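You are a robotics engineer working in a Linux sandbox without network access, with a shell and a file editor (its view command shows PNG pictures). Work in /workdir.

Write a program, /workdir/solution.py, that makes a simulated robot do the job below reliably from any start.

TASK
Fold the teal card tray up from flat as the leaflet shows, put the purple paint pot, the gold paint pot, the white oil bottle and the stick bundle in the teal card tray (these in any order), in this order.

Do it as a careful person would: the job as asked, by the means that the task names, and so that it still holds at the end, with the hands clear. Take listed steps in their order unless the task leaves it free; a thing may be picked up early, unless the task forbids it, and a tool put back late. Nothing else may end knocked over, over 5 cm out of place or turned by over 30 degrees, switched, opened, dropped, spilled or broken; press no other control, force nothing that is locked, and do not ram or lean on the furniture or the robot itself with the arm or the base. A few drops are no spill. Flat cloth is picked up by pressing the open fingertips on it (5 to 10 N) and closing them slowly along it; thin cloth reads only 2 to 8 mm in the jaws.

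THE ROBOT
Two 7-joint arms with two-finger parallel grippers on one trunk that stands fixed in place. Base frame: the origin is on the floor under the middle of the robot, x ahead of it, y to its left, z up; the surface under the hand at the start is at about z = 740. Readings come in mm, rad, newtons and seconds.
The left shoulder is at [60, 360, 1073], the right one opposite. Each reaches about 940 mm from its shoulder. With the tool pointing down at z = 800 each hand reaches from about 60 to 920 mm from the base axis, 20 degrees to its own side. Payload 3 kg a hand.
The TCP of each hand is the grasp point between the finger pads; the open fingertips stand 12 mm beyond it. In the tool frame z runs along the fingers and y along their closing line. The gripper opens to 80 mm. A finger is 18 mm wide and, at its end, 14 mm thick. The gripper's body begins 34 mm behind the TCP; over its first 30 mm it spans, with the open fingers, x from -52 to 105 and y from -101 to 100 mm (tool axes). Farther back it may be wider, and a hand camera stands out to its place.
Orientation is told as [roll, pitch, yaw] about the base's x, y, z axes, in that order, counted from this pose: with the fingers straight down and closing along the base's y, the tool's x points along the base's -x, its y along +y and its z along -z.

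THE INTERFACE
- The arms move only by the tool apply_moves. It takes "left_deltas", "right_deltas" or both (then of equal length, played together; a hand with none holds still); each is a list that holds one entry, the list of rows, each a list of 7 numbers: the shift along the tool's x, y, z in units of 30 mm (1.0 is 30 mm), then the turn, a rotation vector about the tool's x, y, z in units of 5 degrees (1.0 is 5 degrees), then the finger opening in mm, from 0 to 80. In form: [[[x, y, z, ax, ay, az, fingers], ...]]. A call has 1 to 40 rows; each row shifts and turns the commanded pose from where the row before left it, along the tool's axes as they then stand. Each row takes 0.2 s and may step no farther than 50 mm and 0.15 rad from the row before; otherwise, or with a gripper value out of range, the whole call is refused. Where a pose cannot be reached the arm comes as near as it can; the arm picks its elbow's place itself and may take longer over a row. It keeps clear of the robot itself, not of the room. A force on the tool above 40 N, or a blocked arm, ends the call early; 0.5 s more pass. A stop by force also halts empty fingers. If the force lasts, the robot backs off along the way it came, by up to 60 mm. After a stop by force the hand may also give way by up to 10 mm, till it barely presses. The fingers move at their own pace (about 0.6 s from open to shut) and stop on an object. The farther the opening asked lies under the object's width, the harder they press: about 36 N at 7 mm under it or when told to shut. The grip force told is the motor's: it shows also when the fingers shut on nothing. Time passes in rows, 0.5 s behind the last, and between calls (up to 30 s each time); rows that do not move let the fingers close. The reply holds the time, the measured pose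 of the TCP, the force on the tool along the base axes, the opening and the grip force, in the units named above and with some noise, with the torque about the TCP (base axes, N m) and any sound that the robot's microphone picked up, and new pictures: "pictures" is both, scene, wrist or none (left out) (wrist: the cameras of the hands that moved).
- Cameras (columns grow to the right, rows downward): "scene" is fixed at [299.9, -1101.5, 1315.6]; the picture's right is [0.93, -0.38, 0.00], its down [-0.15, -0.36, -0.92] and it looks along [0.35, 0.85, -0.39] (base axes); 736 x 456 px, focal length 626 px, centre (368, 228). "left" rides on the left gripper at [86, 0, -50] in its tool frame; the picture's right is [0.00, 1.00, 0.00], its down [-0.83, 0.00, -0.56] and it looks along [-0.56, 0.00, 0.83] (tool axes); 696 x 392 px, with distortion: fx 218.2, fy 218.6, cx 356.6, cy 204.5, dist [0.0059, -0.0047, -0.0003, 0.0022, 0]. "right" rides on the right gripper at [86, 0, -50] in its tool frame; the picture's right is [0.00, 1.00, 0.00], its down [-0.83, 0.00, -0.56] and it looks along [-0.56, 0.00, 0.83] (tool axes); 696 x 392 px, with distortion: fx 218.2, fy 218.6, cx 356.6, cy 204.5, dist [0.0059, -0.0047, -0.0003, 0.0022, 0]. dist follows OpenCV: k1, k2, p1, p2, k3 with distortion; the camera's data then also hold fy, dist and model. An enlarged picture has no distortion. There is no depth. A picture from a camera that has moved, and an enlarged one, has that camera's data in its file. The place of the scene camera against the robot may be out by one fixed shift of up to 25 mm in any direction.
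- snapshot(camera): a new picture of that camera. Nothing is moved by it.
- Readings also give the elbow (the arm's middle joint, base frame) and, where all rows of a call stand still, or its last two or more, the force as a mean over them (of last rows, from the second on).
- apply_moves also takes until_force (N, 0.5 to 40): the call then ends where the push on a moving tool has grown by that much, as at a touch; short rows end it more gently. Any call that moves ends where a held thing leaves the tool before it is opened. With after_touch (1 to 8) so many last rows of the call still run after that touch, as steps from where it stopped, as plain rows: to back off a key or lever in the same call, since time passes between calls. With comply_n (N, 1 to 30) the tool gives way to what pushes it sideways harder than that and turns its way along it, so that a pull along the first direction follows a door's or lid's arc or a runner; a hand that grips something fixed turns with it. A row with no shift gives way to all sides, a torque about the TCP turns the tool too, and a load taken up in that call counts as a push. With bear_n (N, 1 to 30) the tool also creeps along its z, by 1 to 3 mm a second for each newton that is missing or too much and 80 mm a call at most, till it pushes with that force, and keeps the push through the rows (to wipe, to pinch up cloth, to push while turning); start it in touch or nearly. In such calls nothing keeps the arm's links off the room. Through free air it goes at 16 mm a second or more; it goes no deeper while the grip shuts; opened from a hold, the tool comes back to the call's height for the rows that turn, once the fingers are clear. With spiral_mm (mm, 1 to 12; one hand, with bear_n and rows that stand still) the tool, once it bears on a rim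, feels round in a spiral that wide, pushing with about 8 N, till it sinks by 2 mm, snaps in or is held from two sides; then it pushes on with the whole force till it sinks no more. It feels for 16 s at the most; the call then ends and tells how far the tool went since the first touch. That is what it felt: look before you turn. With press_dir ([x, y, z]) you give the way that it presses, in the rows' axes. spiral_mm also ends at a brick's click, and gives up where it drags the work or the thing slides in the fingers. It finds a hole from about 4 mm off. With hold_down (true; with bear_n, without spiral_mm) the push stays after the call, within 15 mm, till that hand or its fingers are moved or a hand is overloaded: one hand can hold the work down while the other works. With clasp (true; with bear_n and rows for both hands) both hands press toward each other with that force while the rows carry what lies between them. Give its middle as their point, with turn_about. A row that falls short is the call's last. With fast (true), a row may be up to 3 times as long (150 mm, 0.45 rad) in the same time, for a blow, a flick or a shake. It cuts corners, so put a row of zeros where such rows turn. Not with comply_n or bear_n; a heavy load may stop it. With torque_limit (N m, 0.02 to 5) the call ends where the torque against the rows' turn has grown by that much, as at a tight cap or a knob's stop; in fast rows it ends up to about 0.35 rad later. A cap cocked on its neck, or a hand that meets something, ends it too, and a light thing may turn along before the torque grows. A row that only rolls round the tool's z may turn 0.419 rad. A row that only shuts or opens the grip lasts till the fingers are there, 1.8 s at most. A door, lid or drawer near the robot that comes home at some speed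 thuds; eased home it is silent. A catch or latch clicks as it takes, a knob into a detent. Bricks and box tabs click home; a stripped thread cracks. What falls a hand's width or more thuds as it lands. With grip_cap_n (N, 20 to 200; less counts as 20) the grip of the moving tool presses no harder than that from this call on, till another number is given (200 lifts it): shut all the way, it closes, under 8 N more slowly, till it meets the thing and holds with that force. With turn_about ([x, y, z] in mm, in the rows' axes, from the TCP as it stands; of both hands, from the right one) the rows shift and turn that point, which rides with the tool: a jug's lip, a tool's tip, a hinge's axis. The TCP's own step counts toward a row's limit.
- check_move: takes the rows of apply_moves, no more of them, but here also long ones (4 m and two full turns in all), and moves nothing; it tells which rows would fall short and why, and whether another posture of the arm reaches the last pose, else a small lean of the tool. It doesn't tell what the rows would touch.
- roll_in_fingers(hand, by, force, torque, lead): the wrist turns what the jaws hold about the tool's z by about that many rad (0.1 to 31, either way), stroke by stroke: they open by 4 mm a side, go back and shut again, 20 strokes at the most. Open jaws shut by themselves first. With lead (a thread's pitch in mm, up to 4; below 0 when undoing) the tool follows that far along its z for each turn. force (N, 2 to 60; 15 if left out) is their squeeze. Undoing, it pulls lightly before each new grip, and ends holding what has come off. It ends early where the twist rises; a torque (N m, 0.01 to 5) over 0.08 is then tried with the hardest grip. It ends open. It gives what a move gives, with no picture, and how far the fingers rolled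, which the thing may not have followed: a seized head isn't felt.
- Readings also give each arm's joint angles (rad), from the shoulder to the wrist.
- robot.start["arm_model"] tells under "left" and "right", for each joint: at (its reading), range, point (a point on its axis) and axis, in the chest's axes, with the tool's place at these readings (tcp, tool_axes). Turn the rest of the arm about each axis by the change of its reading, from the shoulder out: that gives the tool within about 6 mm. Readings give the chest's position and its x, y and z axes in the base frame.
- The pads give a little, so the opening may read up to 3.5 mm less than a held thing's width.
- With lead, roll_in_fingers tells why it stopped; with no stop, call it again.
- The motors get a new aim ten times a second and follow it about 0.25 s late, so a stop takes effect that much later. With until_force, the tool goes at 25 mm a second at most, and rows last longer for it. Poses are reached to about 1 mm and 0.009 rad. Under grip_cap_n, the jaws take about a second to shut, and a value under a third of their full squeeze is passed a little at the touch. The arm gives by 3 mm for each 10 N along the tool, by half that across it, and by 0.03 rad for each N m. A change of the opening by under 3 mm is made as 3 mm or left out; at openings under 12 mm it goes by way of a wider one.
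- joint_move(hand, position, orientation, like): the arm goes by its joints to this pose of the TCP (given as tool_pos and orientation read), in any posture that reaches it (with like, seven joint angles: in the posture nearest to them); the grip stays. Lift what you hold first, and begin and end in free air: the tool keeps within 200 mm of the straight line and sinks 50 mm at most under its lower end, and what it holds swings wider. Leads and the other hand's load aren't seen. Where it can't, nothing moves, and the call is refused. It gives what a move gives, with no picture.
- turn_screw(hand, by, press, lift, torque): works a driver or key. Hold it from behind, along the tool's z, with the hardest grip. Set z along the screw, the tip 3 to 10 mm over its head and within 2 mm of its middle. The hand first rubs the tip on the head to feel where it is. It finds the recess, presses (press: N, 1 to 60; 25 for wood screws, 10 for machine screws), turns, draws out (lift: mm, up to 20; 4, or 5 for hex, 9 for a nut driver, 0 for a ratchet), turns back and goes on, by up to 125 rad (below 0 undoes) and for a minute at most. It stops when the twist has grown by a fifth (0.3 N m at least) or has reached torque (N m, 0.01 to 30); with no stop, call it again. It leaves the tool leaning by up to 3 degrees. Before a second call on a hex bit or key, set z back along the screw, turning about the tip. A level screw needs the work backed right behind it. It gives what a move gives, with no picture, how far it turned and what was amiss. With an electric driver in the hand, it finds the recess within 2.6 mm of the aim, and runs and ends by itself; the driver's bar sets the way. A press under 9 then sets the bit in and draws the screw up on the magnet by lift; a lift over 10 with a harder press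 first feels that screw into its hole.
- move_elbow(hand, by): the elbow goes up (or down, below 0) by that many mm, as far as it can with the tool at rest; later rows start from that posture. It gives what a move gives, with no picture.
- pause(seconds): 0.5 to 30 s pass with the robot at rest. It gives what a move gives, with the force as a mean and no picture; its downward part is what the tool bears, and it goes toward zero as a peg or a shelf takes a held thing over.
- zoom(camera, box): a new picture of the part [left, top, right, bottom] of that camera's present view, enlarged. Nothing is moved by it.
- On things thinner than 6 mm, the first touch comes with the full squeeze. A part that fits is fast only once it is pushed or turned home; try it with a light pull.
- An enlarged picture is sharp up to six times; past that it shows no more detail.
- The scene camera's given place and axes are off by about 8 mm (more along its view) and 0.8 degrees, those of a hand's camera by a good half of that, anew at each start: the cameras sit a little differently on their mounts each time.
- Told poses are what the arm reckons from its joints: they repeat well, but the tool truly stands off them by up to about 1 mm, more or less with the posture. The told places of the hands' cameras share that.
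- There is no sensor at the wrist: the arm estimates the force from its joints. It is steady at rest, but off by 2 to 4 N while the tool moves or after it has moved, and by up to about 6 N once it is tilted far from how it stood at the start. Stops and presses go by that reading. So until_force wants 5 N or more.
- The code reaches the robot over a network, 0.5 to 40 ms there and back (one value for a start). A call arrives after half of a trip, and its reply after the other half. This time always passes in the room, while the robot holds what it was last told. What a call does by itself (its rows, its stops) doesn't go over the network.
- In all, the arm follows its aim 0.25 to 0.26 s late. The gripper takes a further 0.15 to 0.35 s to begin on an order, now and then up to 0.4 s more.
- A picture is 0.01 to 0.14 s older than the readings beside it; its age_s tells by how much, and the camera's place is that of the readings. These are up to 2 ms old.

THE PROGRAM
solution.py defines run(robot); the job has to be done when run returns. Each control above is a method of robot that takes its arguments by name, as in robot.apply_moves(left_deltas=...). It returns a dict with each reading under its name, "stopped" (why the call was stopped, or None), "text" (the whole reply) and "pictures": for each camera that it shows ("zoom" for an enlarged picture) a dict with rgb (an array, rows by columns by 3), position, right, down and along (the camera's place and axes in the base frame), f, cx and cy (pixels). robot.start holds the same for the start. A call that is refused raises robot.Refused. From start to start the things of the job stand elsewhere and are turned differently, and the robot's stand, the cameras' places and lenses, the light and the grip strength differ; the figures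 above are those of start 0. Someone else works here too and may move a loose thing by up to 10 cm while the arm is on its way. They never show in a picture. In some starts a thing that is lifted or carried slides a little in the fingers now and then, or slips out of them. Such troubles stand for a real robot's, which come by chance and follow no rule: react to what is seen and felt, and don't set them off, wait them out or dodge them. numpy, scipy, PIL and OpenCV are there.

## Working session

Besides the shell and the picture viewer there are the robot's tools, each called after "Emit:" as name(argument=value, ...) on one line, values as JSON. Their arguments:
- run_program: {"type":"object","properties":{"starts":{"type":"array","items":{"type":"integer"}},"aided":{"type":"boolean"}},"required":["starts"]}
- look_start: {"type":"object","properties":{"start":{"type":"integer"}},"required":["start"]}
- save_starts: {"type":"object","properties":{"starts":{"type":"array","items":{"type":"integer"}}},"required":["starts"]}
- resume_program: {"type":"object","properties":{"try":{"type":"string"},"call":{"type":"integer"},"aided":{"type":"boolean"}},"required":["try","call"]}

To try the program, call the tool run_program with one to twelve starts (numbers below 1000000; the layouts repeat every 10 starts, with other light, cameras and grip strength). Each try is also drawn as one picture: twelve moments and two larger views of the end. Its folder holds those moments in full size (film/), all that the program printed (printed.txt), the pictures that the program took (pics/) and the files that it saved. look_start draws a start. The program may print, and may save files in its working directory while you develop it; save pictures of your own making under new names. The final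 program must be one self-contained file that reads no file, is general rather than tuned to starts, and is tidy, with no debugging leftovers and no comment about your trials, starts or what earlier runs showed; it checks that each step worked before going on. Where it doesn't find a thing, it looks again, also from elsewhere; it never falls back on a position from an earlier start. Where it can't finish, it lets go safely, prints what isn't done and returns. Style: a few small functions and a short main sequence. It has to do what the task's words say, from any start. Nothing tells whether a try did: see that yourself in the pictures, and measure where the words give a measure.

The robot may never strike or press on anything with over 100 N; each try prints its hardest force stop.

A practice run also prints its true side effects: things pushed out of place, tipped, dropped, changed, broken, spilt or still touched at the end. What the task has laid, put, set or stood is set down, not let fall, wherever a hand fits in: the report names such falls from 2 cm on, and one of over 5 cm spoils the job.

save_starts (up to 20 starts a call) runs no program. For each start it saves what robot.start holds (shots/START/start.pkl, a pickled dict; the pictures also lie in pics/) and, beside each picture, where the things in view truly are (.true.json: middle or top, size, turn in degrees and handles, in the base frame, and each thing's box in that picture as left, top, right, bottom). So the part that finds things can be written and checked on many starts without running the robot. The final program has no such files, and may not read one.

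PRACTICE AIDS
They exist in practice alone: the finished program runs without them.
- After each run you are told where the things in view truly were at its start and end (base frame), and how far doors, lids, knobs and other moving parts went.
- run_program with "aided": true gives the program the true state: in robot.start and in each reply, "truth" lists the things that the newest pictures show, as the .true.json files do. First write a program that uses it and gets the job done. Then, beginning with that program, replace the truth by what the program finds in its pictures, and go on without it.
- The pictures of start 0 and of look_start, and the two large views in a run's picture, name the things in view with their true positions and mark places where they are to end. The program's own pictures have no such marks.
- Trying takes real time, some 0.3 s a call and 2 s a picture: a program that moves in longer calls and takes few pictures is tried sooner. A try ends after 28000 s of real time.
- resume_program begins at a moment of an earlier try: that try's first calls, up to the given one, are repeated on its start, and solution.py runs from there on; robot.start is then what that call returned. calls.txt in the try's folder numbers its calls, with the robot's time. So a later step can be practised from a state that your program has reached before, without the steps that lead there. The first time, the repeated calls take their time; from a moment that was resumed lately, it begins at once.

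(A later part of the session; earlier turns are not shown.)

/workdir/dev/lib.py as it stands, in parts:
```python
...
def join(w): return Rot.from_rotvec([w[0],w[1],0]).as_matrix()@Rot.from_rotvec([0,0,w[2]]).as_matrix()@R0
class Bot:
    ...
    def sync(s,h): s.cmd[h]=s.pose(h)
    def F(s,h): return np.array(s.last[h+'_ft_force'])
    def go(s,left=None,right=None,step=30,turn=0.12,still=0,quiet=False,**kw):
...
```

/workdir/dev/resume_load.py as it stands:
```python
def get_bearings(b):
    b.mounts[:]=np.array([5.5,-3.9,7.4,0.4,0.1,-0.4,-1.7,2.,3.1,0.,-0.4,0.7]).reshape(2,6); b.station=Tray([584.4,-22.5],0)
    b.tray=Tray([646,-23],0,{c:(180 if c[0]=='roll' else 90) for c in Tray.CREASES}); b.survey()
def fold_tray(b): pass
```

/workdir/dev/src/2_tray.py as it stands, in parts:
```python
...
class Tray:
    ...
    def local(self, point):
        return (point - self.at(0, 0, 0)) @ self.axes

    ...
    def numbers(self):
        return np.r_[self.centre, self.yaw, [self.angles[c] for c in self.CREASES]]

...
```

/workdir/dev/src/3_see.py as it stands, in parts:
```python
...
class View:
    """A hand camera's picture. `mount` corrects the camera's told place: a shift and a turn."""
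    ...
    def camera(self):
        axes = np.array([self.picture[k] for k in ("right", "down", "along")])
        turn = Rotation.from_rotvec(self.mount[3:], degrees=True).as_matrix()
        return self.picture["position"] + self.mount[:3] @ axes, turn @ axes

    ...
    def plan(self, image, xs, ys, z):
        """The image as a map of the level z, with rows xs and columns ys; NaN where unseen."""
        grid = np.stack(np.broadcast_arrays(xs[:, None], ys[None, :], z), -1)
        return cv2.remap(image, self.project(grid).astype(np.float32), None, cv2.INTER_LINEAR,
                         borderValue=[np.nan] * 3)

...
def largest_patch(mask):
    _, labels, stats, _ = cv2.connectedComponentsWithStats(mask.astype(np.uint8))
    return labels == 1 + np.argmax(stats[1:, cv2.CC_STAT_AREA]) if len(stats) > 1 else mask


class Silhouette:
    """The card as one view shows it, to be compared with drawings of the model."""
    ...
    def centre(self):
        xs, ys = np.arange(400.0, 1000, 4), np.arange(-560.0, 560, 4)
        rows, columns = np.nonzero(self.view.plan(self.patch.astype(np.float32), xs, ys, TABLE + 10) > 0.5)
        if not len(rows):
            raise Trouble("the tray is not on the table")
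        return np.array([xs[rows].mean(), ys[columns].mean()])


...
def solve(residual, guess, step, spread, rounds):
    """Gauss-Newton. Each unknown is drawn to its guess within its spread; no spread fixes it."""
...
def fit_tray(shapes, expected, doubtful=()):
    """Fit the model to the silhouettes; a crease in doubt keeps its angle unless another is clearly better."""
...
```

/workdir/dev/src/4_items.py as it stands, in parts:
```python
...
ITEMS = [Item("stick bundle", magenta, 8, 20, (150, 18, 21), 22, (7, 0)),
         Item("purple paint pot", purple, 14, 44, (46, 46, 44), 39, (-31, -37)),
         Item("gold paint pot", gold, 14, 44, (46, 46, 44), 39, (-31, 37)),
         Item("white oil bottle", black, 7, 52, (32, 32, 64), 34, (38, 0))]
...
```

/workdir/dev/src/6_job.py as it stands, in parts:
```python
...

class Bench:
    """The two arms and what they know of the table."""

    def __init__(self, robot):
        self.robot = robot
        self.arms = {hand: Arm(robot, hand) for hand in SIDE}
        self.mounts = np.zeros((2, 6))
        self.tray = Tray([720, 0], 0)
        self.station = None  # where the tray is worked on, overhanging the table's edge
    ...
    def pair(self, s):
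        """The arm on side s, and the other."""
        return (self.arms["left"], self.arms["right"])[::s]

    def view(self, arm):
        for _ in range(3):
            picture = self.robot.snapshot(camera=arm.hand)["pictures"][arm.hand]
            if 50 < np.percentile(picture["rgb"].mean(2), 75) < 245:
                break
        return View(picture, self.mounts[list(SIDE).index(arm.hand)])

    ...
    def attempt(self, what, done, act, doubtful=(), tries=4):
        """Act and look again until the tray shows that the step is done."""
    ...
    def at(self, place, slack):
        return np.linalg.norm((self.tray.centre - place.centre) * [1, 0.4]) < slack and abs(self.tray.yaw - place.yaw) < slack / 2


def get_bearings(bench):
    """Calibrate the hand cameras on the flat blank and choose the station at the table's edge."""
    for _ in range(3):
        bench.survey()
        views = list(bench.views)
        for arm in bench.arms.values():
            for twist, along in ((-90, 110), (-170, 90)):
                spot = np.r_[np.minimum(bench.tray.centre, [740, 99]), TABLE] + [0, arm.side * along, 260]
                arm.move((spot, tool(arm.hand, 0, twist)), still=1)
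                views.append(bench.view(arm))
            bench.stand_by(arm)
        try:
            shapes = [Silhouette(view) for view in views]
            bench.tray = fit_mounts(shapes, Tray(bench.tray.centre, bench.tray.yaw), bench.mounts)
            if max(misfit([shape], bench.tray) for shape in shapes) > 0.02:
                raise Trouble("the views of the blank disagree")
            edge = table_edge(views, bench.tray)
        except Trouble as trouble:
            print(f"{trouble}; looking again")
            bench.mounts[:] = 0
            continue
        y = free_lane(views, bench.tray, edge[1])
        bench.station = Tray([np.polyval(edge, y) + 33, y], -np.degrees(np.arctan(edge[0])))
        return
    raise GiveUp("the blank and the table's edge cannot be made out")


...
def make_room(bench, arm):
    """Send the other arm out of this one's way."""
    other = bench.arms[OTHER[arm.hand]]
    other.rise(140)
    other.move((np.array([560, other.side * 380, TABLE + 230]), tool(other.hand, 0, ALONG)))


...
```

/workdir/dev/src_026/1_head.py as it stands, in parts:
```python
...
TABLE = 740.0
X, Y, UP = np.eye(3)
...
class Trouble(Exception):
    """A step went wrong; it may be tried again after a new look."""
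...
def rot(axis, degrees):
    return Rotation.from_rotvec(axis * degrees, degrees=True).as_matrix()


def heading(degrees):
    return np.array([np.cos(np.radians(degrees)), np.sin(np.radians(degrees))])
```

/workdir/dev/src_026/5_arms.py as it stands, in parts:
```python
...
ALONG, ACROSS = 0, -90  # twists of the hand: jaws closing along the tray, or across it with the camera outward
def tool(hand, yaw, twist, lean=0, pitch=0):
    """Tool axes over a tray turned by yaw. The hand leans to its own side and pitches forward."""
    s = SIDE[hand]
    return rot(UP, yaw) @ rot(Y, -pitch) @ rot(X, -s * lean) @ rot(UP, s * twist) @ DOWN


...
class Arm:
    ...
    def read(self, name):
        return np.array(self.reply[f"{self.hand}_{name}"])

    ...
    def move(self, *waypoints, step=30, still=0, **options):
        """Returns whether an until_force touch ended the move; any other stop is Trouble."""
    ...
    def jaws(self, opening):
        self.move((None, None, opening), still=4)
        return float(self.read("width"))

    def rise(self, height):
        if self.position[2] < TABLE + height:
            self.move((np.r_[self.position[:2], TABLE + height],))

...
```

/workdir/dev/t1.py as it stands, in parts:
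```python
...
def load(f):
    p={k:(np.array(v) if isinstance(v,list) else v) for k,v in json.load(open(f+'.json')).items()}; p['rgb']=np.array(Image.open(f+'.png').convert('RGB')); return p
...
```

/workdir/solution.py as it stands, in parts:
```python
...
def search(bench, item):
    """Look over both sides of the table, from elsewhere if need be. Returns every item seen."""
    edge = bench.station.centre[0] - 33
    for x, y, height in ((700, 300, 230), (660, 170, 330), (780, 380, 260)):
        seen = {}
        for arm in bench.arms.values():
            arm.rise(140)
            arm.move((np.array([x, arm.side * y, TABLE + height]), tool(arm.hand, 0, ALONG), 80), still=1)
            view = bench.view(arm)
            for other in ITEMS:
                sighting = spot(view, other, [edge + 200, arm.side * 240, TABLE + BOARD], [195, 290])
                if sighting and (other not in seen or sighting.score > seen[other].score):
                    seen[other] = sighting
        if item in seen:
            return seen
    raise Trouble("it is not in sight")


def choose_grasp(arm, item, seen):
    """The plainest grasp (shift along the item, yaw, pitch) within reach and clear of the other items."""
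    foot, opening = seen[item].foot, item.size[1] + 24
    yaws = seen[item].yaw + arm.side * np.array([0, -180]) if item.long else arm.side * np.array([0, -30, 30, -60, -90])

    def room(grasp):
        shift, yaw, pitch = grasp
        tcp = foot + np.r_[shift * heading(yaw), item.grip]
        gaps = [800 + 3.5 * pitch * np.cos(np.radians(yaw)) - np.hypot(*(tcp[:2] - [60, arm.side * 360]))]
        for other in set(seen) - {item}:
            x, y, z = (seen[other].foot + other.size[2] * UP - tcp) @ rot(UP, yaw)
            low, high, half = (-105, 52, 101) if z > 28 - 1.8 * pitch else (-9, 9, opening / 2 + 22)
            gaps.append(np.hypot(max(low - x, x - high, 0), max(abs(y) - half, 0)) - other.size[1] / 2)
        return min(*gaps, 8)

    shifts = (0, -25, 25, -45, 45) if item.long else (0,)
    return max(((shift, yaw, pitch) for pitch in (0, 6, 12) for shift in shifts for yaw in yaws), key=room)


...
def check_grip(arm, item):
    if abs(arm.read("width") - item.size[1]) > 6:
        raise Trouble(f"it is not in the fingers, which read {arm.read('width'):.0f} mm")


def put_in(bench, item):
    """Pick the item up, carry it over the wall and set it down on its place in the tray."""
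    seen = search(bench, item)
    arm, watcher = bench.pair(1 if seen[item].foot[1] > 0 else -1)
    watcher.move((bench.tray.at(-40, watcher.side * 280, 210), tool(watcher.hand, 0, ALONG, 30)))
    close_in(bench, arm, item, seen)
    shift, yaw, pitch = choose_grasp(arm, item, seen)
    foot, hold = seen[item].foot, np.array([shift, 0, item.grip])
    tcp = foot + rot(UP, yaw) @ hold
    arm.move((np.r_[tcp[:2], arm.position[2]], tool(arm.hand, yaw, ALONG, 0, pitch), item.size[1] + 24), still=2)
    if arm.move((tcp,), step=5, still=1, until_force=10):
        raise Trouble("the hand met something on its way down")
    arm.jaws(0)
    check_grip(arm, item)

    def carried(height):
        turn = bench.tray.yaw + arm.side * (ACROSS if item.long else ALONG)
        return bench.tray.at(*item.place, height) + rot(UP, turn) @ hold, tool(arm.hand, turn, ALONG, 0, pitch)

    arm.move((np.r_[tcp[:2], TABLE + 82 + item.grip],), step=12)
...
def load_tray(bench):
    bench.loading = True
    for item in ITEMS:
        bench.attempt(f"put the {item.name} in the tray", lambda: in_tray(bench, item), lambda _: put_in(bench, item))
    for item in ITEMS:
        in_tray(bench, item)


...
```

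```bash
cd /workdir; dev/pr; ls runs/027_start7/pics | tr '\n' ' '
```

```text
t708 [647.4 -22.6   0.2] 90 92 90 90 90 90 90 90 180 180 fit 0.003 err [1.4 0.4 0.2]  true -99 -99 90 90 90 90 90 90 179 179
   in_tray stick bundle None
   close stick bundle [ 822.7 -334.8  742. ] Sighting(foot=array([ 824.8, -334.5,  740. ]), yaw=np.float64(9.0985671673885), score=np.float32(0.8659638))
   true [819.0, -336.0, 759.0] 9.0 0 [749.0, 770.0]
   watch [647.3 -23.3  -0.4  90.8  96.1]
   t740 stopped in row 18 (right hand): the force on the tool changed by as much as was asked; the commanded pose now lies on the row's line, as far along as  
   down True -2.0 [ 1.1 -0.4 -0.7] 17.6
t750 [647.5 -22.4   0.1] 90 92 90 90 90 90 90 90 180 180 fit 0.013 err [1.5 0.6 0.1]  true 90 90 90 90 90 90 90 90 179 179
   in_tray stick bundle [ 4.8 -6.1  2.1]
   in_tray purple paint pot None
   close purple paint pot [703.2 303.7 747. ] Sighting(foot=array([701.2, 303.8, 749. ]), yaw=np.float64(44.71581933164589), score=np.float32(1.0))
   true [702.0, 305.0, 771.0] -99.0 0 [749.0, 793.0]
   watch [648.7 -21.9  -0.7  88.2  94.9]
   t781 stopped in row 14 (left hand): the force on the tool changed by as much as was asked; the commanded pose now lies on the row's line, as far along as t 
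   down True 2.3999999999999773 [-0.8 -0.8  0.1] 44.7
t790 [647.4 -22.3   0.1] 90 92 90 90 90 90 90 90 180 180 fit 0.012 err [1.4 0.7 0.1]  true 90 90 90 90 90 90 90 90 179 179
   in_tray purple paint pot [-32.5 -35.6   2.5]
   in_tray gold paint pot None
   close gold paint pot [812.7 286.2 746.2] Sighting(foot=array([810. , 286.3, 749. ]), yaw=np.float64(87.66994130483192), score=np.float32(0.96574223))
   true [811.0, 288.0, 771.0] -99.0 0 [749.0, 793.0]
   watch [647.6 -22.9   0.   90.5  92.7]
   t819 stopped in row 15 (left hand): the force on the tool changed by as much as was asked; the commanded pose now lies on the row's line, as far along as t 
   down True 2.8999999999999773 [-0.9 -1.1  0.7] 44.7
t828 [647.3 -22.4   0.1] 90 92 90 90 90 90 90 90 180 180 fit 0.012 err [1.3 0.6 0.1]  true 90 90 90 90 90 90 90 90 179 179
   in_tray gold paint pot [-30.1  37.7   2.6]
   in_tray white oil bottle [-27.1 -41.1 -45.3]
   close white oil bottle None Sighting(foot=array([ 592.3, -442.5,  749. ]), yaw=np.float64(2.222935555843901), score=np.float32(0.8769613))
   close white oil bottle None Sighting(foot=array([ 483.2, -476.6,  749. ]), yaw=np.float64(-5.097970351405337), score=np.float32(0.89376247))
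   close white oil bottle [ 626.8 -448.1  534. ] Sighting(foot=array([ 470.1, -466.1,  740. ]), yaw=np.float64(5.701118274859228), score=np.float32(0.8868243))
   close white oil bottle None Sighting(foot=array([ 452.2, -459.2,  749. ]), yaw=np.float64(4.149828181631141), score=np.float32(0.90042853))
   true [686.0, -358.0, 781.0] -81.0 0 [749.0, 813.0]
put the white oil bottle in the tray: it cannot be measured
t854 [647.4 -22.6   0.1] 90 92 90 90 90 90 90 90 180 180 fit 0.013 err [1.4 0.4 0.1]  true 90 90 90 90 90 90 90 90 179 179
   in_tray white oil bottle [-47.8   4.1  -0.6]
   in_tray stick bundle [ 6.  -5.9  5.4]
   in_tray purple paint pot [-32.6 -35.6   2.6]
   in_tray gold paint pot [-30.1  37.8   2.6]
   in_tray white oil bottle [-47.8   4.1  -0.6]
326_right.json 326_right.png 329_left.json 329_left.png 330_right.json 330_right.png 332_left.json 332_left.png 334_right.json 334_right.png 337_right.json 337_right.png 339_right.json 339_right.png 345_left.json 345_left.png 354_left.json 354_left.png 355_right.json 355_right.png 357_left.json 357_left.png 359_right.json 359_right.png 362_left.json 362_left.png 364_left.json 364_left.png 370_right.json 370_right.png 379_left.json 379_left.png 380_right.json 380_right.png 382_left.json 382_left.png 384_right.json 384_right.png 387_left.json 387_left.png 389_left.json 389_left.png 395_right.json 395_right.png 404_left.json 404_left.png 405_right.json 405_right.png 407_left.json 407_left.png 409_right.json 409_right.png 412_right.json 412_right.png 414_right.json 414_right.png 416_right.json 416_right.png 418_right.json 418_right.png 420_right.json 420_right.png 422_right.json 422_right.png 424_right.json 424_right.png 426_right.json 426_right.png 431_left.json 431_left.png 432_right.json 432_right.png 
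```

```bash
cd /workdir; dev/mont L 'pics/334*.png,pics/337*.png,pics/339*.png,pics/364*.png,pics/370*.png,pics/409*.png,pics/431*.png,pics/432*.png' 2 1
```

```text
/workdir/runs/027_start7 8
```

View /workdir/pics/a.png

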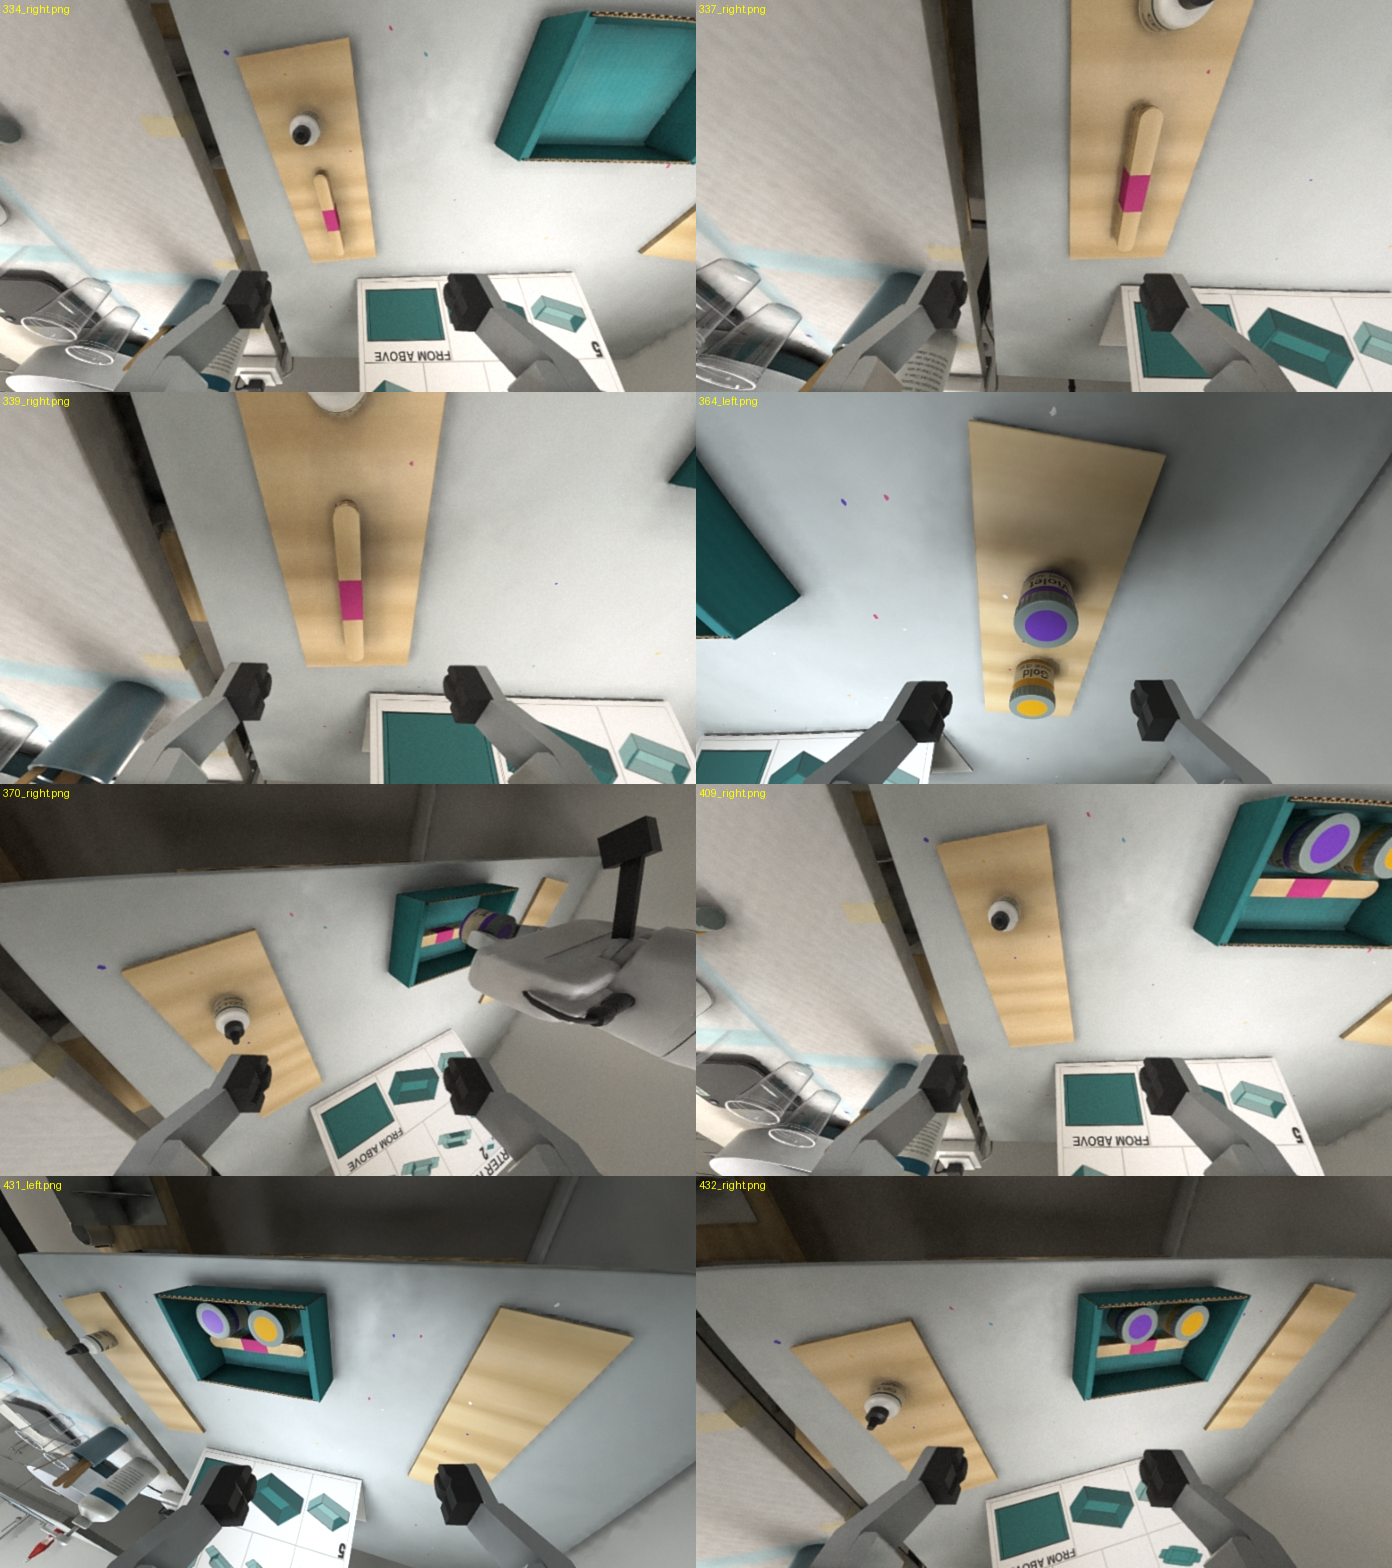

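```bash
cd /workdir/dev; cat > t7.py <<'E'
import sys,pickle,json
from PIL import Image
exec(''.join(open(f'src/{n}.py').read() for n in('1_head','2_tray','3_see','4_items')))
rows=[]
KS=list(range(10))+list(range(110,120))+list(range(220,230))
for item in ITEMS:
    row=[]
    for k in KS:
        S=pickle.load(open(f'../shots/{k}/start.pkl','rb')); t={}
        for c in('scene','left','right'): t.update({x['name']:x for x in json.load(open(f'../shots/{k}/pics/000_{c}.true.json'))['things']})
        if item.name not in t: row.append(np.zeros((80,80,3),np.uint8)); continue
        c=t[item.name]['centre']; v=View(S['pictures']['left' if c[1]>0 else 'right'],np.zeros(6))
        P=np.nan_to_num(v.plan(v.rgb,c[0]+np.arange(-40.,40),c[1]+np.arange(-40.,40),749+item.mark))
        row.append(np.uint8(np.clip(P*170,0,255)))
    rows+= [np.hstack(row[:15]),np.hstack(row[15:])]
Image.fromarray(np.vstack(rows)).save('../pics/a.png')
E
python3 t7.py
```

```text
(no output)
```

View /workdir/pics/a.png

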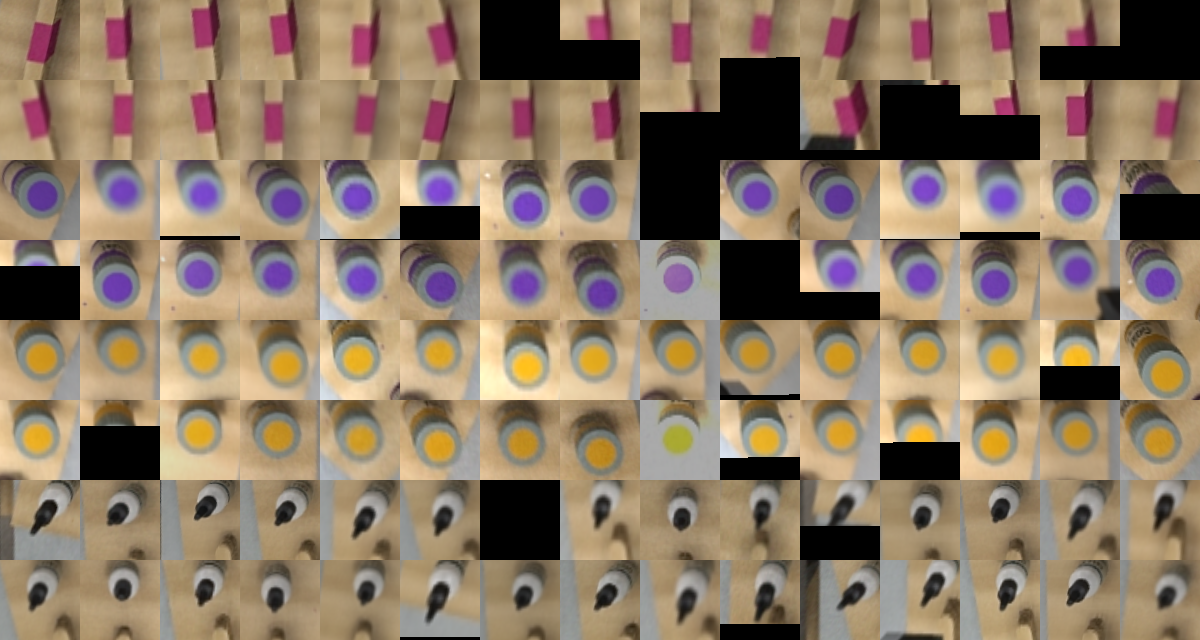

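```bash
cd /workdir/dev; cat > src/4_items.py <<'E'
# ---------------------------------------------------------------- the things to put in

BOARD = 9.0


@dataclass(frozen=True)
class Item:
    name: str
    size: tuple       # length, width, height
    colour: Callable  # picks out the pixels of the item's mark: its band, lid or cap
    radius: float     # of a disc that the mark covers
    mark: tuple       # height of the mark over the item's foot, seen from above and from beside
    grip: float       # height of the TCP over the item's foot
    place: tuple      # in the tray: across, along

    @property
    def long(self):
        return self.size[0] > self.size[1]


@dataclass
class Sighting:
    foot: np.ndarray
    yaw: float
    score: float


def purple(r, g, b):
    return (b > 1.4 * g) & (r > 1.1 * g) & (b > r) & (b > 0.2)


def gold(r, g, b):
    return (b < 0.36 * r) & (g > 0.55 * r) & (r > 0.5)


def magenta(r, g, b):
    return (r > 1.7 * g) & (b > 1.2 * g) & (r > b) & (r > 0.25)


def black(r, g, b):
    return (np.maximum(g, b) < 0.33) & (r < 0.33) & (r > 0.65 * g)


def pale(r, g, b):
    return (np.ptp([r, g, b], axis=0) < 0.28 * g) & (g > 0.45)


ITEMS = [Item("stick bundle", (150, 18, 21), magenta, 8, (21, 15), 22, (7, 0)),
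         Item("purple paint pot", (46, 46, 44), purple, 14, (44, 44), 39, (-31, -37)),
         Item("gold paint pot", (46, 46, 44), gold, 14, (44, 44), 39, (-31, 37)),
         Item("white oil bottle", (32, 32, 64), black, 6, (52, 52), 34, (38, 0))]


def likeness(plan, item):
    """The pixels in the mark's colour, and how well each place matches a lone mark in a pale rim."""
    def share(mask, inner, outer):
        span = np.hypot(*np.mgrid[-30:31, -30:31])
        ring = (span >= inner) & (span <= outer)
        return cv2.filter2D(mask.astype(np.float32), -1, ring / ring.sum())

    colours, r = np.moveaxis(plan, 2, 0), item.radius
    mask = item.colour(*colours)
    around = 1 if item.long else 0.6 + 0.4 * share(pale(*colours), r + 3, r + 8) - share(mask, r + 10, r + 16)
    return mask, cv2.dilate(share(mask, 0, r) * around, np.ones((7, 7)))


def meeting(eyes, points):
    """Where the sight lines from the eyes through the points come closest."""
    lines = [(point - eye) / np.linalg.norm(point - eye) for eye, point in zip(eyes, points)]
    off = [np.eye(3) - np.outer(line, line) for line in lines]
    return np.linalg.solve(sum(off), sum(m @ eye for m, eye in zip(off, eyes)))


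def locate(views, item, middle, reach):
    """The item standing within reach of the middle, where both views show its mark; or None."""
    xs, ys = (np.arange(m - r, m + r) for m, r in zip(middle, np.broadcast_to(reach, 2)))
    level = TABLE + BOARD / 2 + item.mark[1]
    masks, scores = zip(*(likeness(view.plan(view.rgb, xs, ys, level), item) for view in views))
    score = np.min(scores, 0)
    row, column = np.unravel_index(np.argmax(score), score.shape)
    if score[row, column] < 0.5:
        return None
    near = np.hypot(xs[:, None] - xs[row], ys - ys[column]) < (50 if item.long else 26)
    patches = [np.argwhere(largest_patch(mask & near)) + [xs[0], ys[0]] for mask in masks]
    eyes, marks = [view.camera()[0] for view in views], [np.r_[patch.mean(0), level] for patch in patches]
    height = meeting(eyes, marks)[2] - item.mark[1]
    if abs(height - TABLE - BOARD / 2) > 14:
        return None
    height = np.clip(height, TABLE, TABLE + BOARD)
    top = eyes[1] + (marks[1] - eyes[1]) * (height + item.mark[0] - eyes[1][2]) / (level - eyes[1][2])
    (xx, xy), (_, yy) = np.cov(patches[1].T)
    return Sighting(np.r_[top[:2], height], np.degrees(np.arctan2(2 * xy, xx - yy) / 2), score[row, column])


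E
cat > src/7_load.py <<'E'
# ---------------------------------------------------------------- loading

def two_views(bench, arm, position, axes):
    """A view from beside the position, then one from the position itself."""
    views = []
    arm.rise(140)
    for aside in (80, 0):
        arm.move((position + aside * (arm.side * axes[:, 1] + UP / 4), axes, 80), still=1)
        views.append(bench.view(arm))
    return views


def search(bench, item):
    """Look over both sides of the table, from elsewhere if need be. Returns every item seen."""
    edge = bench.station.centre[0] - OVERHANG
    for x, y, height in ((740, 280, 230), (660, 170, 330), (800, 360, 200)):
        seen = {}
        for arm in bench.arms.values():
            views = two_views(bench, arm, np.array([x, arm.side * y, TABLE + height]), tool(arm.hand, 0, ALONG))
            for other in ITEMS:
                sighting = locate(views, other, [edge + 200, arm.side * 240], [210, 300])
                if sighting and (other not in seen or sighting.score > seen[other].score):
                    seen[other] = sighting
        print('   seen', [(o.name[:4], s.foot, round(float(s.score), 2)) for o, s in seen.items()])
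        if item in seen:
            return seen
    raise Trouble("it is not in sight")


def choose_grasp(arm, item, seen):
    """The plainest grasp (shift along the item, yaw, pitch) within reach and clear of the other items."""
    foot, opening = seen[item].foot, item.size[1] + 24
    yaws = seen[item].yaw + arm.side * np.array([0, -180]) if item.long else arm.side * np.array([0, -30, 30, -60, -90])

    def room(grasp):
        shift, yaw, pitch = grasp
        tcp = foot + np.r_[shift * heading(yaw), item.grip]
        gaps = [800 + 3.5 * pitch * np.cos(np.radians(yaw)) - np.hypot(*(tcp[:2] - [60, arm.side * 360]))]
        for other in set(seen) - {item}:
            x, y, z = (seen[other].foot + other.size[2] * UP - tcp) @ rot(UP, yaw)
            low, high, half = (-105, 52, 101) if z > 28 - 1.8 * pitch else (-9, 9, opening / 2 + 22)
            gaps.append(np.hypot(max(low - x, x - high, 0), max(abs(y) - half, 0)) - other.size[1] / 2)
        return min(*gaps, 8)

    shifts = (0, -25, 25, -45, 45) if item.long else (0,)
    return max(((shift, yaw, pitch) for pitch in (0, 6, 12) for shift in shifts for yaw in yaws), key=room)


def close_in(bench, arm, item, seen):
    """Hover over the item and measure it, again and again till it stays put."""
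    for _ in range(4):
        foot, (shift, yaw, pitch) = seen[item].foot, choose_grasp(arm, item, seen)
        hover = foot + np.r_[(min(shift, 0) - 10) * heading(yaw), 125]
        seen[item] = locate(two_views(bench, arm, hover, tool(arm.hand, yaw, ALONG, 0, pitch)), item, foot, 130)
        print('   close', item.name, seen[item] and (seen[item].foot, round(seen[item].yaw), round(float(seen[item].score), 2)), shift, yaw, pitch)
        if not seen[item]:
            break
        if np.linalg.norm(seen[item].foot - foot) < 15:
            return
    raise Trouble("it is no longer where it was seen")


def check_grip(arm, item):
    if abs(arm.read("width") - item.size[1]) > 6:
        raise Trouble(f"it is not in the fingers, which read {arm.read('width'):.0f} mm")


def put_in(bench, item):
    """Pick the item up, carry it over the wall and set it down on its place in the tray."""
    seen = search(bench, item)
    arm, watcher = bench.pair(1 if seen[item].foot[1] > 0 else -1)
    watcher.move((bench.tray.at(-40, watcher.side * 280, 210), tool(watcher.hand, 0, ALONG, 30)))
    close_in(bench, arm, item, seen)
    shift, yaw, pitch = choose_grasp(arm, item, seen)
    foot, hold = seen[item].foot, np.array([shift, 0, item.grip])
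    tcp = foot + rot(UP, yaw) @ hold
    arm.move((np.r_[tcp[:2], arm.position[2]], tool(arm.hand, yaw, ALONG, 0, pitch), item.size[1] + 24), still=2)
    if arm.move((tcp,), step=5, still=1, until_force=10):
        raise Trouble("the hand met something on its way down")
    arm.jaws(0)
    check_grip(arm, item)

    def carried(height):
        turn = bench.tray.yaw + arm.side * (ACROSS if item.long else ALONG)
        return bench.tray.at(*item.place, height) + rot(UP, turn) @ hold, tool(arm.hand, turn, ALONG, 0, pitch)

    arm.move((np.r_[tcp[:2], TABLE + 82 + item.grip],), step=12)
    arm.move(carried(82), step=20, still=1)
    now = fit_tray([Silhouette(bench.view(watcher), True)], bench.tray)
    print('   watch', now.numbers()[:5])
    if not bench.at(now, 7):
        bench.tray = now
        arm.move(carried(82), step=20, still=1)
    check_grip(arm, item)
    touched = arm.move(carried(20), step=5, until_force=7) or arm.move(carried(-8), step=1.5, still=1, until_force=7)
    print('   down', touched, arm.position[2] - TABLE - item.grip, arm.read('ft_force'), arm.read('width'))
    arm.jaws(item.size[1] + 7)
    arm.shift(75 * UP, step=8)


def contents(bench):
    """The items that stand in the tray, as seen from right above it."""
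    tray, arm = bench.tray, bench.pair(1 if bench.tray.centre[1] > 0 else -1)[0]
    make_room(bench, arm)
    views = two_views(bench, arm, tray.at(50, -arm.side * 30, 170), tool(arm.hand, 0, ALONG))
    seen = {item: locate(views, item, tray.centre, 120) for item in ITEMS}
    print('   contents', [(o.name[:4], tray.local(s.foot), round(float(s.score), 2)) for o, s in seen.items() if s])
    return {item for item in ITEMS if seen[item] and np.all(abs(tray.local(seen[item].foot))[:2] < [52, 80])}


def load_tray(bench):
    bench.loading = True
    for item in ITEMS:
        bench.attempt(f"put the {item.name} in the tray", lambda: item in contents(bench), lambda _: put_in(bench, item))


E
python3 - <<'E'
p='src/6_job.py'; s=open(p).read()
s=s.replace("np.polyval(edge, y) + 33","np.polyval(edge, y) + OVERHANG")
s=s.replace("class Bench:","OVERHANG = 33  # from the table's edge to the tray's middle while it is folded\n\n\nclass Bench:")
open(p,'w').write(s)
E
./mk2 dbg.py resume_load.py
```

```text
(no output)
```

Emit:
resume_program(try="runs/026_start7", call=279, aided=true)

```text
start 7: the program ran to its end; ended at 968 s after 203 calls; force stops 0; side effects: sk sticks was dropped, not set down; stick bundle was let fall 6 cm into its place; picture: runs/028_start7/film.png
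truly, at the start (base frame, mm): teal card tray middle [718.0, -61.0, 741.0], turned -93.0 degrees; purple paint pot middle [702.0, 305.0, 771.0], turned -99.0 degrees; teal card tray inside top [722.0, -61.0, 743.0], turned -93.0 degrees; gold paint pot middle [811.0, 288.0, 771.0], turned -99.0 degrees; white oil bottle middle [686.0, -358.0, 781.0], turned -81.0 degrees; stick bundle middle [819.0, -336.0, 759.0], turned 9.0 degrees; teal card tray left inner wall middle [728.0, 123.0, 741.0], turned to 0.0 degrees (shut 90.0, open 0.0); teal card tray left front ear middle [638.0, 65.0, 741.0], turned to 0.0 degrees (shut 90.0, open 0.0); pot board middle [752.0, 297.0, 744.0], turned -99.0 degrees; teal card tray left wall top middle [726.0, 93.0, 741.0], turned to 0.0 degrees (shut 90.0, open 0.0); teal card tray left outer wall middle [724.0, 64.0, 741.0], turned to 0.0 degrees (shut 90.0, open 0.0); teal card tray right front ear middle [624.0, -178.0, 741.0], turned to 0.0 degrees (shut 90.0, open 0.0); teal card tray left back ear middle [811.0, 56.0, 741.0], turned to 0.0 degrees (shut 90.0, open 0.0); teal card tray right inner wall middle [707.0, -245.0, 741.0], turned to 0.0 degrees (shut 90.0, open 0.0); teal card tray right wall top middle [709.0, -216.0, 741.0], turned to 0.0 degrees (shut 90.0, open 0.0); teal card tray front wall middle [629.0, -56.0, 741.0], turned to 0.0 degrees (shut 90.0, open 0.0)
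truly, at the end (base frame, mm): teal card tray middle [646.0, -24.0, 741.0], turned 90.0 degrees; purple paint pot middle [615.0, -61.0, 765.0], turned -99.0 degrees; teal card tray inside top [642.0, -24.0, 743.0], turned 90.0 degrees; gold paint pot middle [615.0, 12.0, 765.0], turned -99.0 degrees; white oil bottle middle [686.0, -358.0, 781.0], turned -81.0 degrees; stick bundle middle [654.0, -27.0, 753.0], turned 90.0 degrees; teal card tray right wall top middle [646.0, 72.0, 795.0], turned to 85.0 degrees (shut 90.0, open 0.0); teal card tray front wall middle [708.0, -23.0, 768.0], turned to 90.2 degrees (shut 90.0, open 0.0); teal card tray right inner wall middle [646.0, 68.0, 769.0], turned to 94.2 degrees (shut 90.0, open 0.0); teal card tray right outer wall middle [646.0, 75.0, 768.0], turned to 89.5 degrees (shut 90.0, open 0.0); teal card tray right back ear middle [612.0, 71.0, 766.0], turned to 89.5 degrees (shut 90.0, open 0.0); teal card tray left wall top middle [647.0, -119.0, 795.0], turned to 86.2 degrees (shut 90.0, open 0.0); teal card tray back wall middle [585.0, -24.0, 768.0], turned to 90.6 degrees (shut 90.0, open 0.0); teal card tray left inner wall middle [647.0, -115.0, 769.0], turned to 93.0 degrees (shut 90.0, open 0.0); teal card tray left outer wall middle [647.0, -122.0, 768.0], turned to 89.5 degrees (shut 90.0, open 0.0); teal card tray left back ear middle [613.0, -119.0, 766.0], turned to 89.5 degrees (shut 90.0, open 0.0)
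truly, parts that move: teal card tray left inner wall turns from 90 (shut) to 0 (open) degrees: 0 at the start, 0 to 93 on the way, 93 at the end; teal card tray left front ear turns from 90 (shut) to 0 (open) degrees: 0 at the start, 0 to 89.5 on the way, 89.5 at the end; teal card tray left wall top turns from 90 (shut) to 0 (open) degrees: 0 at the start, 0 to 86.2 on the way, 86.2 at the end; teal card tray left outer wall turns from 90 (shut) to 0 (open) degrees: 0 at the start, 0 to 89.5 on the way, 89.5 at the end; teal card tray right front ear turns from 90 (shut) to 0 (open) degrees: 0 at the start, 0 to 89.5 on the way, 89.5 at the end; teal card tray left back ear turns from 90 (shut) to 0 (open) degrees: 0 at the start, 0 to 89.5 on the way, 89.5 at the end; teal card tray right inner wall turns from 90 (shut) to 0 (open) degrees: 0 at the start, 0 to 94.2 on the way, 94.2 at the end; teal card tray right wall top turns from 90 (shut) to 0 (open) degrees: 0 at the start, 0 to 85 on the way, 85 at the end
 92 90 90 90 90 90 90 180 180 fit 0.012 err [1.3 0.4 0.1]  true 91 90 -99 90 -99 -99 90 90 179 179
   contents [('stic', array([ 5.4, -0.5,  7.1]), 1.0), ('purp', array([-31.9, -35.5,   0. ]), 0.75)]
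   t957 stopped in row 5 (left hand): the arm was blocked (forearm on something outside); the commanded pose is now the measured one 
put the gold paint pot in the tray: the left hand stopped: stopped in row 5 (left hand): the arm was blocked (forearm on something outside); the commanded pose is now the measured one
t962 [647.3 -23.4   0.2] 90 92 90 90 90 90 90 90 180 180 fit 0.012 err [1.3 0.6 0.2]  true 91 90 90 90 -99 -99 90 90 179 179
   contents [('stic', array([ 5.9, -0.7,  5.5]), 1.0), ('purp', array([-31.8, -35.8,   0. ]), 0.74)]
Not done: could not put the gold paint pot in the tray
```

```bash
cd /workdir; dev/pr | sed 's/array//g'
```

```text
t708 [647.2 -22.7   0.1] 90 92 90 90 90 90 90 90 180 180 fit 0.003 err [1.2 0.3 0.1]  true 90 90 -99 -99 -99 -99 90 90 179 179
   contents []
   seen [('gold', ([812.2, 286.1, 746.4]), 0.9), ('stic', ([ 819.3, -333. ,  744.8]), 1.0), ('whit', ([ 686.6, -355.9,  740.4]), 0.91)]
   close stick bundle (([ 820.2, -334.7,  745.6]), 9, 1.0) 0 4.354583901800444 0
   true [819.0, -336.0, 759.0] 9.0 0 [749.0, 770.0]
put the stick bundle in the tray: the card does not look like the tray
t752 [647.3 -22.4   0.1] 90 92 90 90 90 90 90 90 180 180 fit 0.012 err [1.3 0.6 0.1]  true 90 90 -99 -99 -99 -99 90 90 179 179
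   contents [('stic', ([ 4.8, -1.1,  6.1]), 1.0)]
   contents [('stic', ([ 5.3, -1.1,  4.7]), 1.0)]
   seen [('gold', ([812.2, 286.1, 746.3]), 0.9), ('stic', ([654.4, -32. , 747.8]), 1.0), ('whit', ([ 686.5, -355.7,  741.2]), 0.91)]
   seen [('stic', ([652.8, -25. , 745.2]), 1.0), ('purp', ([704.8, 303.2, 744.5]), 1.0), ('gold', ([814.2, 286. , 743.8]), 0.84), ('whit', ([ 685.4, -355.1,  742.2]), 0.7)]
   close purple paint pot (([703.5, 303.4, 747.1]), -49, 0.98) 0 0 0
   true [702.0, 305.0, 771.0] -99.0 0 [749.0, 793.0]
   watch [648.5 -21.4  -0.7  88.4  94.6]
   t806 stopped in row 16 (left hand): the force on the tool changed by as much as was asked; the commanded pose now lies on the row's line, as far along as t 
   down True 0.10000000000002274 [-1.5 -0.5  0.4] 45.3
t815 [647.1 -22.7   0.1] 90 92 90 90 90 90 90 90 180 180 fit 0.012 err [1.1 0.3 0.1]  true 90 90 -99 -99 -99 -99 90 90 179 179
   contents [('stic', ([ 6.1, -0.8,  4.5]), 1.0), ('purp', ([-31.8, -35.8,   0. ]), 0.72)]
   contents [('stic', ([ 6.1, -0.8,  4.7]), 1.0), ('purp', ([-31.6, -35.9,   0. ]), 0.72)]
   seen [('gold', ([812.6, 286.1, 746. ]), 0.89), ('stic', ([654.5, -29.5, 745.5]), 1.0), ('whit', ([ 686.6, -355.9,  741.1]), 0.91)]
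   close gold paint pot (([812.4, 286.4, 746.3]), 86, 0.81) 0 0 0
   true [811.0, 288.0, 771.0] -99.0 0 [749.0, 793.0]
   watch [647.4 -22.5   0.2  90.7  92.7]
   t859 stopped in row 16 (left hand): the force on the tool changed by as much as was asked; the commanded pose now lies on the row's line, as far along as t 
   down True -0.5 [0.1 0.3 0. ] 45.3
t867 [647.2 -22.9   0.1] 90 92 90 90 90 90 90 90 180 180 fit 0.013 err [1.2 0.1 0.1]  true 90 90 -99 -99 -99 -99 90 90 179 179
   contents [('stic', ([ 5.7, -0.6,  6.6]), 1.0), ('purp', ([-31.7, -35.6,   0. ]), 0.71)]
   seen [('stic', ([654.4, -33.5, 749. ]), 1.0), ('whit', ([ 686.4, -355.6,  741.3]), 0.91)]
   seen [('stic', ([652.3, -24.6, 745.8]), 1.0), ('purp', ([615.8, -54.8, 742.7]), 0.98), ('gold', ([615.6,  14.1, 741.8]), 0.88), ('whit', ([ 685.3, -354.7,  742.8]), 0.74)]
   close gold paint pot (([615.2,  10.9, 740.7]), 29, 0.82) 0 -60 0
   true [615.0, 13.0, 765.0] -99.0 0 [743.0, 787.0]
   t900 stopped in row 14 (left hand): the force on the tool changed by as much as was asked; the commanded pose now lies on the row's line, as far along as t 
put the gold paint pot in the tray: the hand met something on its way down
t909 [647.1 -23.3   0.1] 90 92 90 90 90 90 90 90 180 180 fit 0.012 err [ 1.1 -0.3  0.1]  true 90 90 -99 90 -99 -99 90 90 179 179
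   contents [('stic', ([ 5.8, -0.7,  6.8]), 1.0), ('purp', ([-31.6, -35.7,   0. ]), 0.72)]
   seen [('stic', ([654.3, -33.6, 749. ]), 1.0), ('whit', ([ 686.5, -355.9,  740.3]), 0.91)]
   seen [('stic', ([651.7, -22.7, 749. ]), 1.0), ('purp', ([615.3, -53.5, 744.6]), 0.99), ('gold', ([615.8,  14.8, 740. ]), 0.88), ('whit', ([ 685.6, -355.2,  741.9]), 0.74)]
   close gold paint pot (([615.5,  10.2, 740.1]), 14, 0.8) 0 -60 0
   true [615.0, 12.0, 765.0] -99.0 0 [743.0, 787.0]
   t941 stopped in row 15 (left hand): the force on the tool changed by as much as was asked; the commanded pose now lies on the row's line, as far along as t 
put the gold paint pot in the tray: the hand met something on its way down
t949 [647.3 -23.6   0.1] 90 92 90 90 90 90 90 90 180 180 fit 0.012 err [1.3 0.4 0.1]  true 91 90 -99 90 -99 -99 90 90 179 179
   contents [('stic', ([ 5.4, -0.5,  7.1]), 1.0), ('purp', ([-31.9, -35.5,   0. ]), 0.75)]
   t957 stopped in row 5 (left hand): the arm was blocked (forearm on something outside); the commanded pose is now the measured one 
put the gold paint pot in the tray: the left hand stopped: stopped in row 5 (left hand): the arm was blocked (forearm on something outside); the commanded pose is now the measured one
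t962 [647.3 -23.4   0.2] 90 92 90 90 90 90 90 90 180 180 fit 0.012 err [1.3 0.6 0.2]  true 91 90 90 90 -99 -99 90 90 179 179
   contents [('stic', ([ 5.9, -0.7,  5.5]), 1.0), ('purp', ([-31.8, -35.8,   0. ]), 0.74)]
Not done: could not put the gold paint pot in the tray
```

```bash
cd /workdir; tail -22 runs/028_start7/calls.txt | tr '\n' ';'; ls runs/028_start7/pics/*.png | xargs -n1 basename | tr '\n' ' '; ls runs/028_start7/film; python3 - <<'E'
from PIL import Image
im=Image.open('/workdir/runs/028_start7/film.png'); print(im.size)
E
```

```text
461 942.5 s apply_moves;462 944.3 s apply_moves;463 945.1 s apply_moves;464 946.6 s apply_moves;465 949.1 s apply_moves;466 949.1 s snapshot;467 949.2 s snapshot;468 951.6 s apply_moves;469 953.5 s apply_moves;470 953.5 s snapshot;471 954.8 s apply_moves;472 954.8 s snapshot;473 957.2 s apply_moves;474 959.6 s apply_moves;475 961.9 s apply_moves;476 961.9 s snapshot;477 961.9 s snapshot;478 964.3 s apply_moves;479 966.4 s apply_moves;480 966.4 s snapshot;481 967.9 s apply_moves;482 967.9 s snapshot;327_right.png 330_left.png 331_right.png 334_right.png 336_right.png 338_left.png 340_left.png 342_right.png 344_right.png 347_right.png 349_right.png 355_left.png 361_left.png 362_right.png 365_right.png 367_right.png 370_right.png 372_right.png 374_left.png 376_left.png 378_right.png 380_right.png 382_left.png 384_left.png 386_right.png 388_right.png 391_left.png 393_left.png 400_right.png 408_left.png 409_right.png 412_right.png 414_right.png 417_right.png 419_right.png 421_left.png 423_left.png 426_right.png 428_right.png 431_left.png 433_left.png 439_right.png 447_left.png 448_right.png 451_right.png 453_right.png 455_left.png 458_left.png 460_right.png 462_right.png 464_left.png 466_left.png 468_right.png 470_right.png 473_left.png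 475_left.png 483_left.png 484_right.png 487_right.png 489_right.png 491_left.png 493_left.png 495_right.png 498_right.png 500_left.png 502_left.png 504_right.png 506_right.png 509_left.png 511_left.png 519_left.png 520_right.png 523_right.png 525_right.png 529_left.png 530_right.png 533_right.png 535_right.png 00_706s.png
01_746s.png
02_746s.png
03_789s.png
04_789s.png
05_831s.png
06_831s.png
07_876s.png
08_876s.png
09_923s.png
10_923s.png
11_968s.png
(1280, 1000)
```

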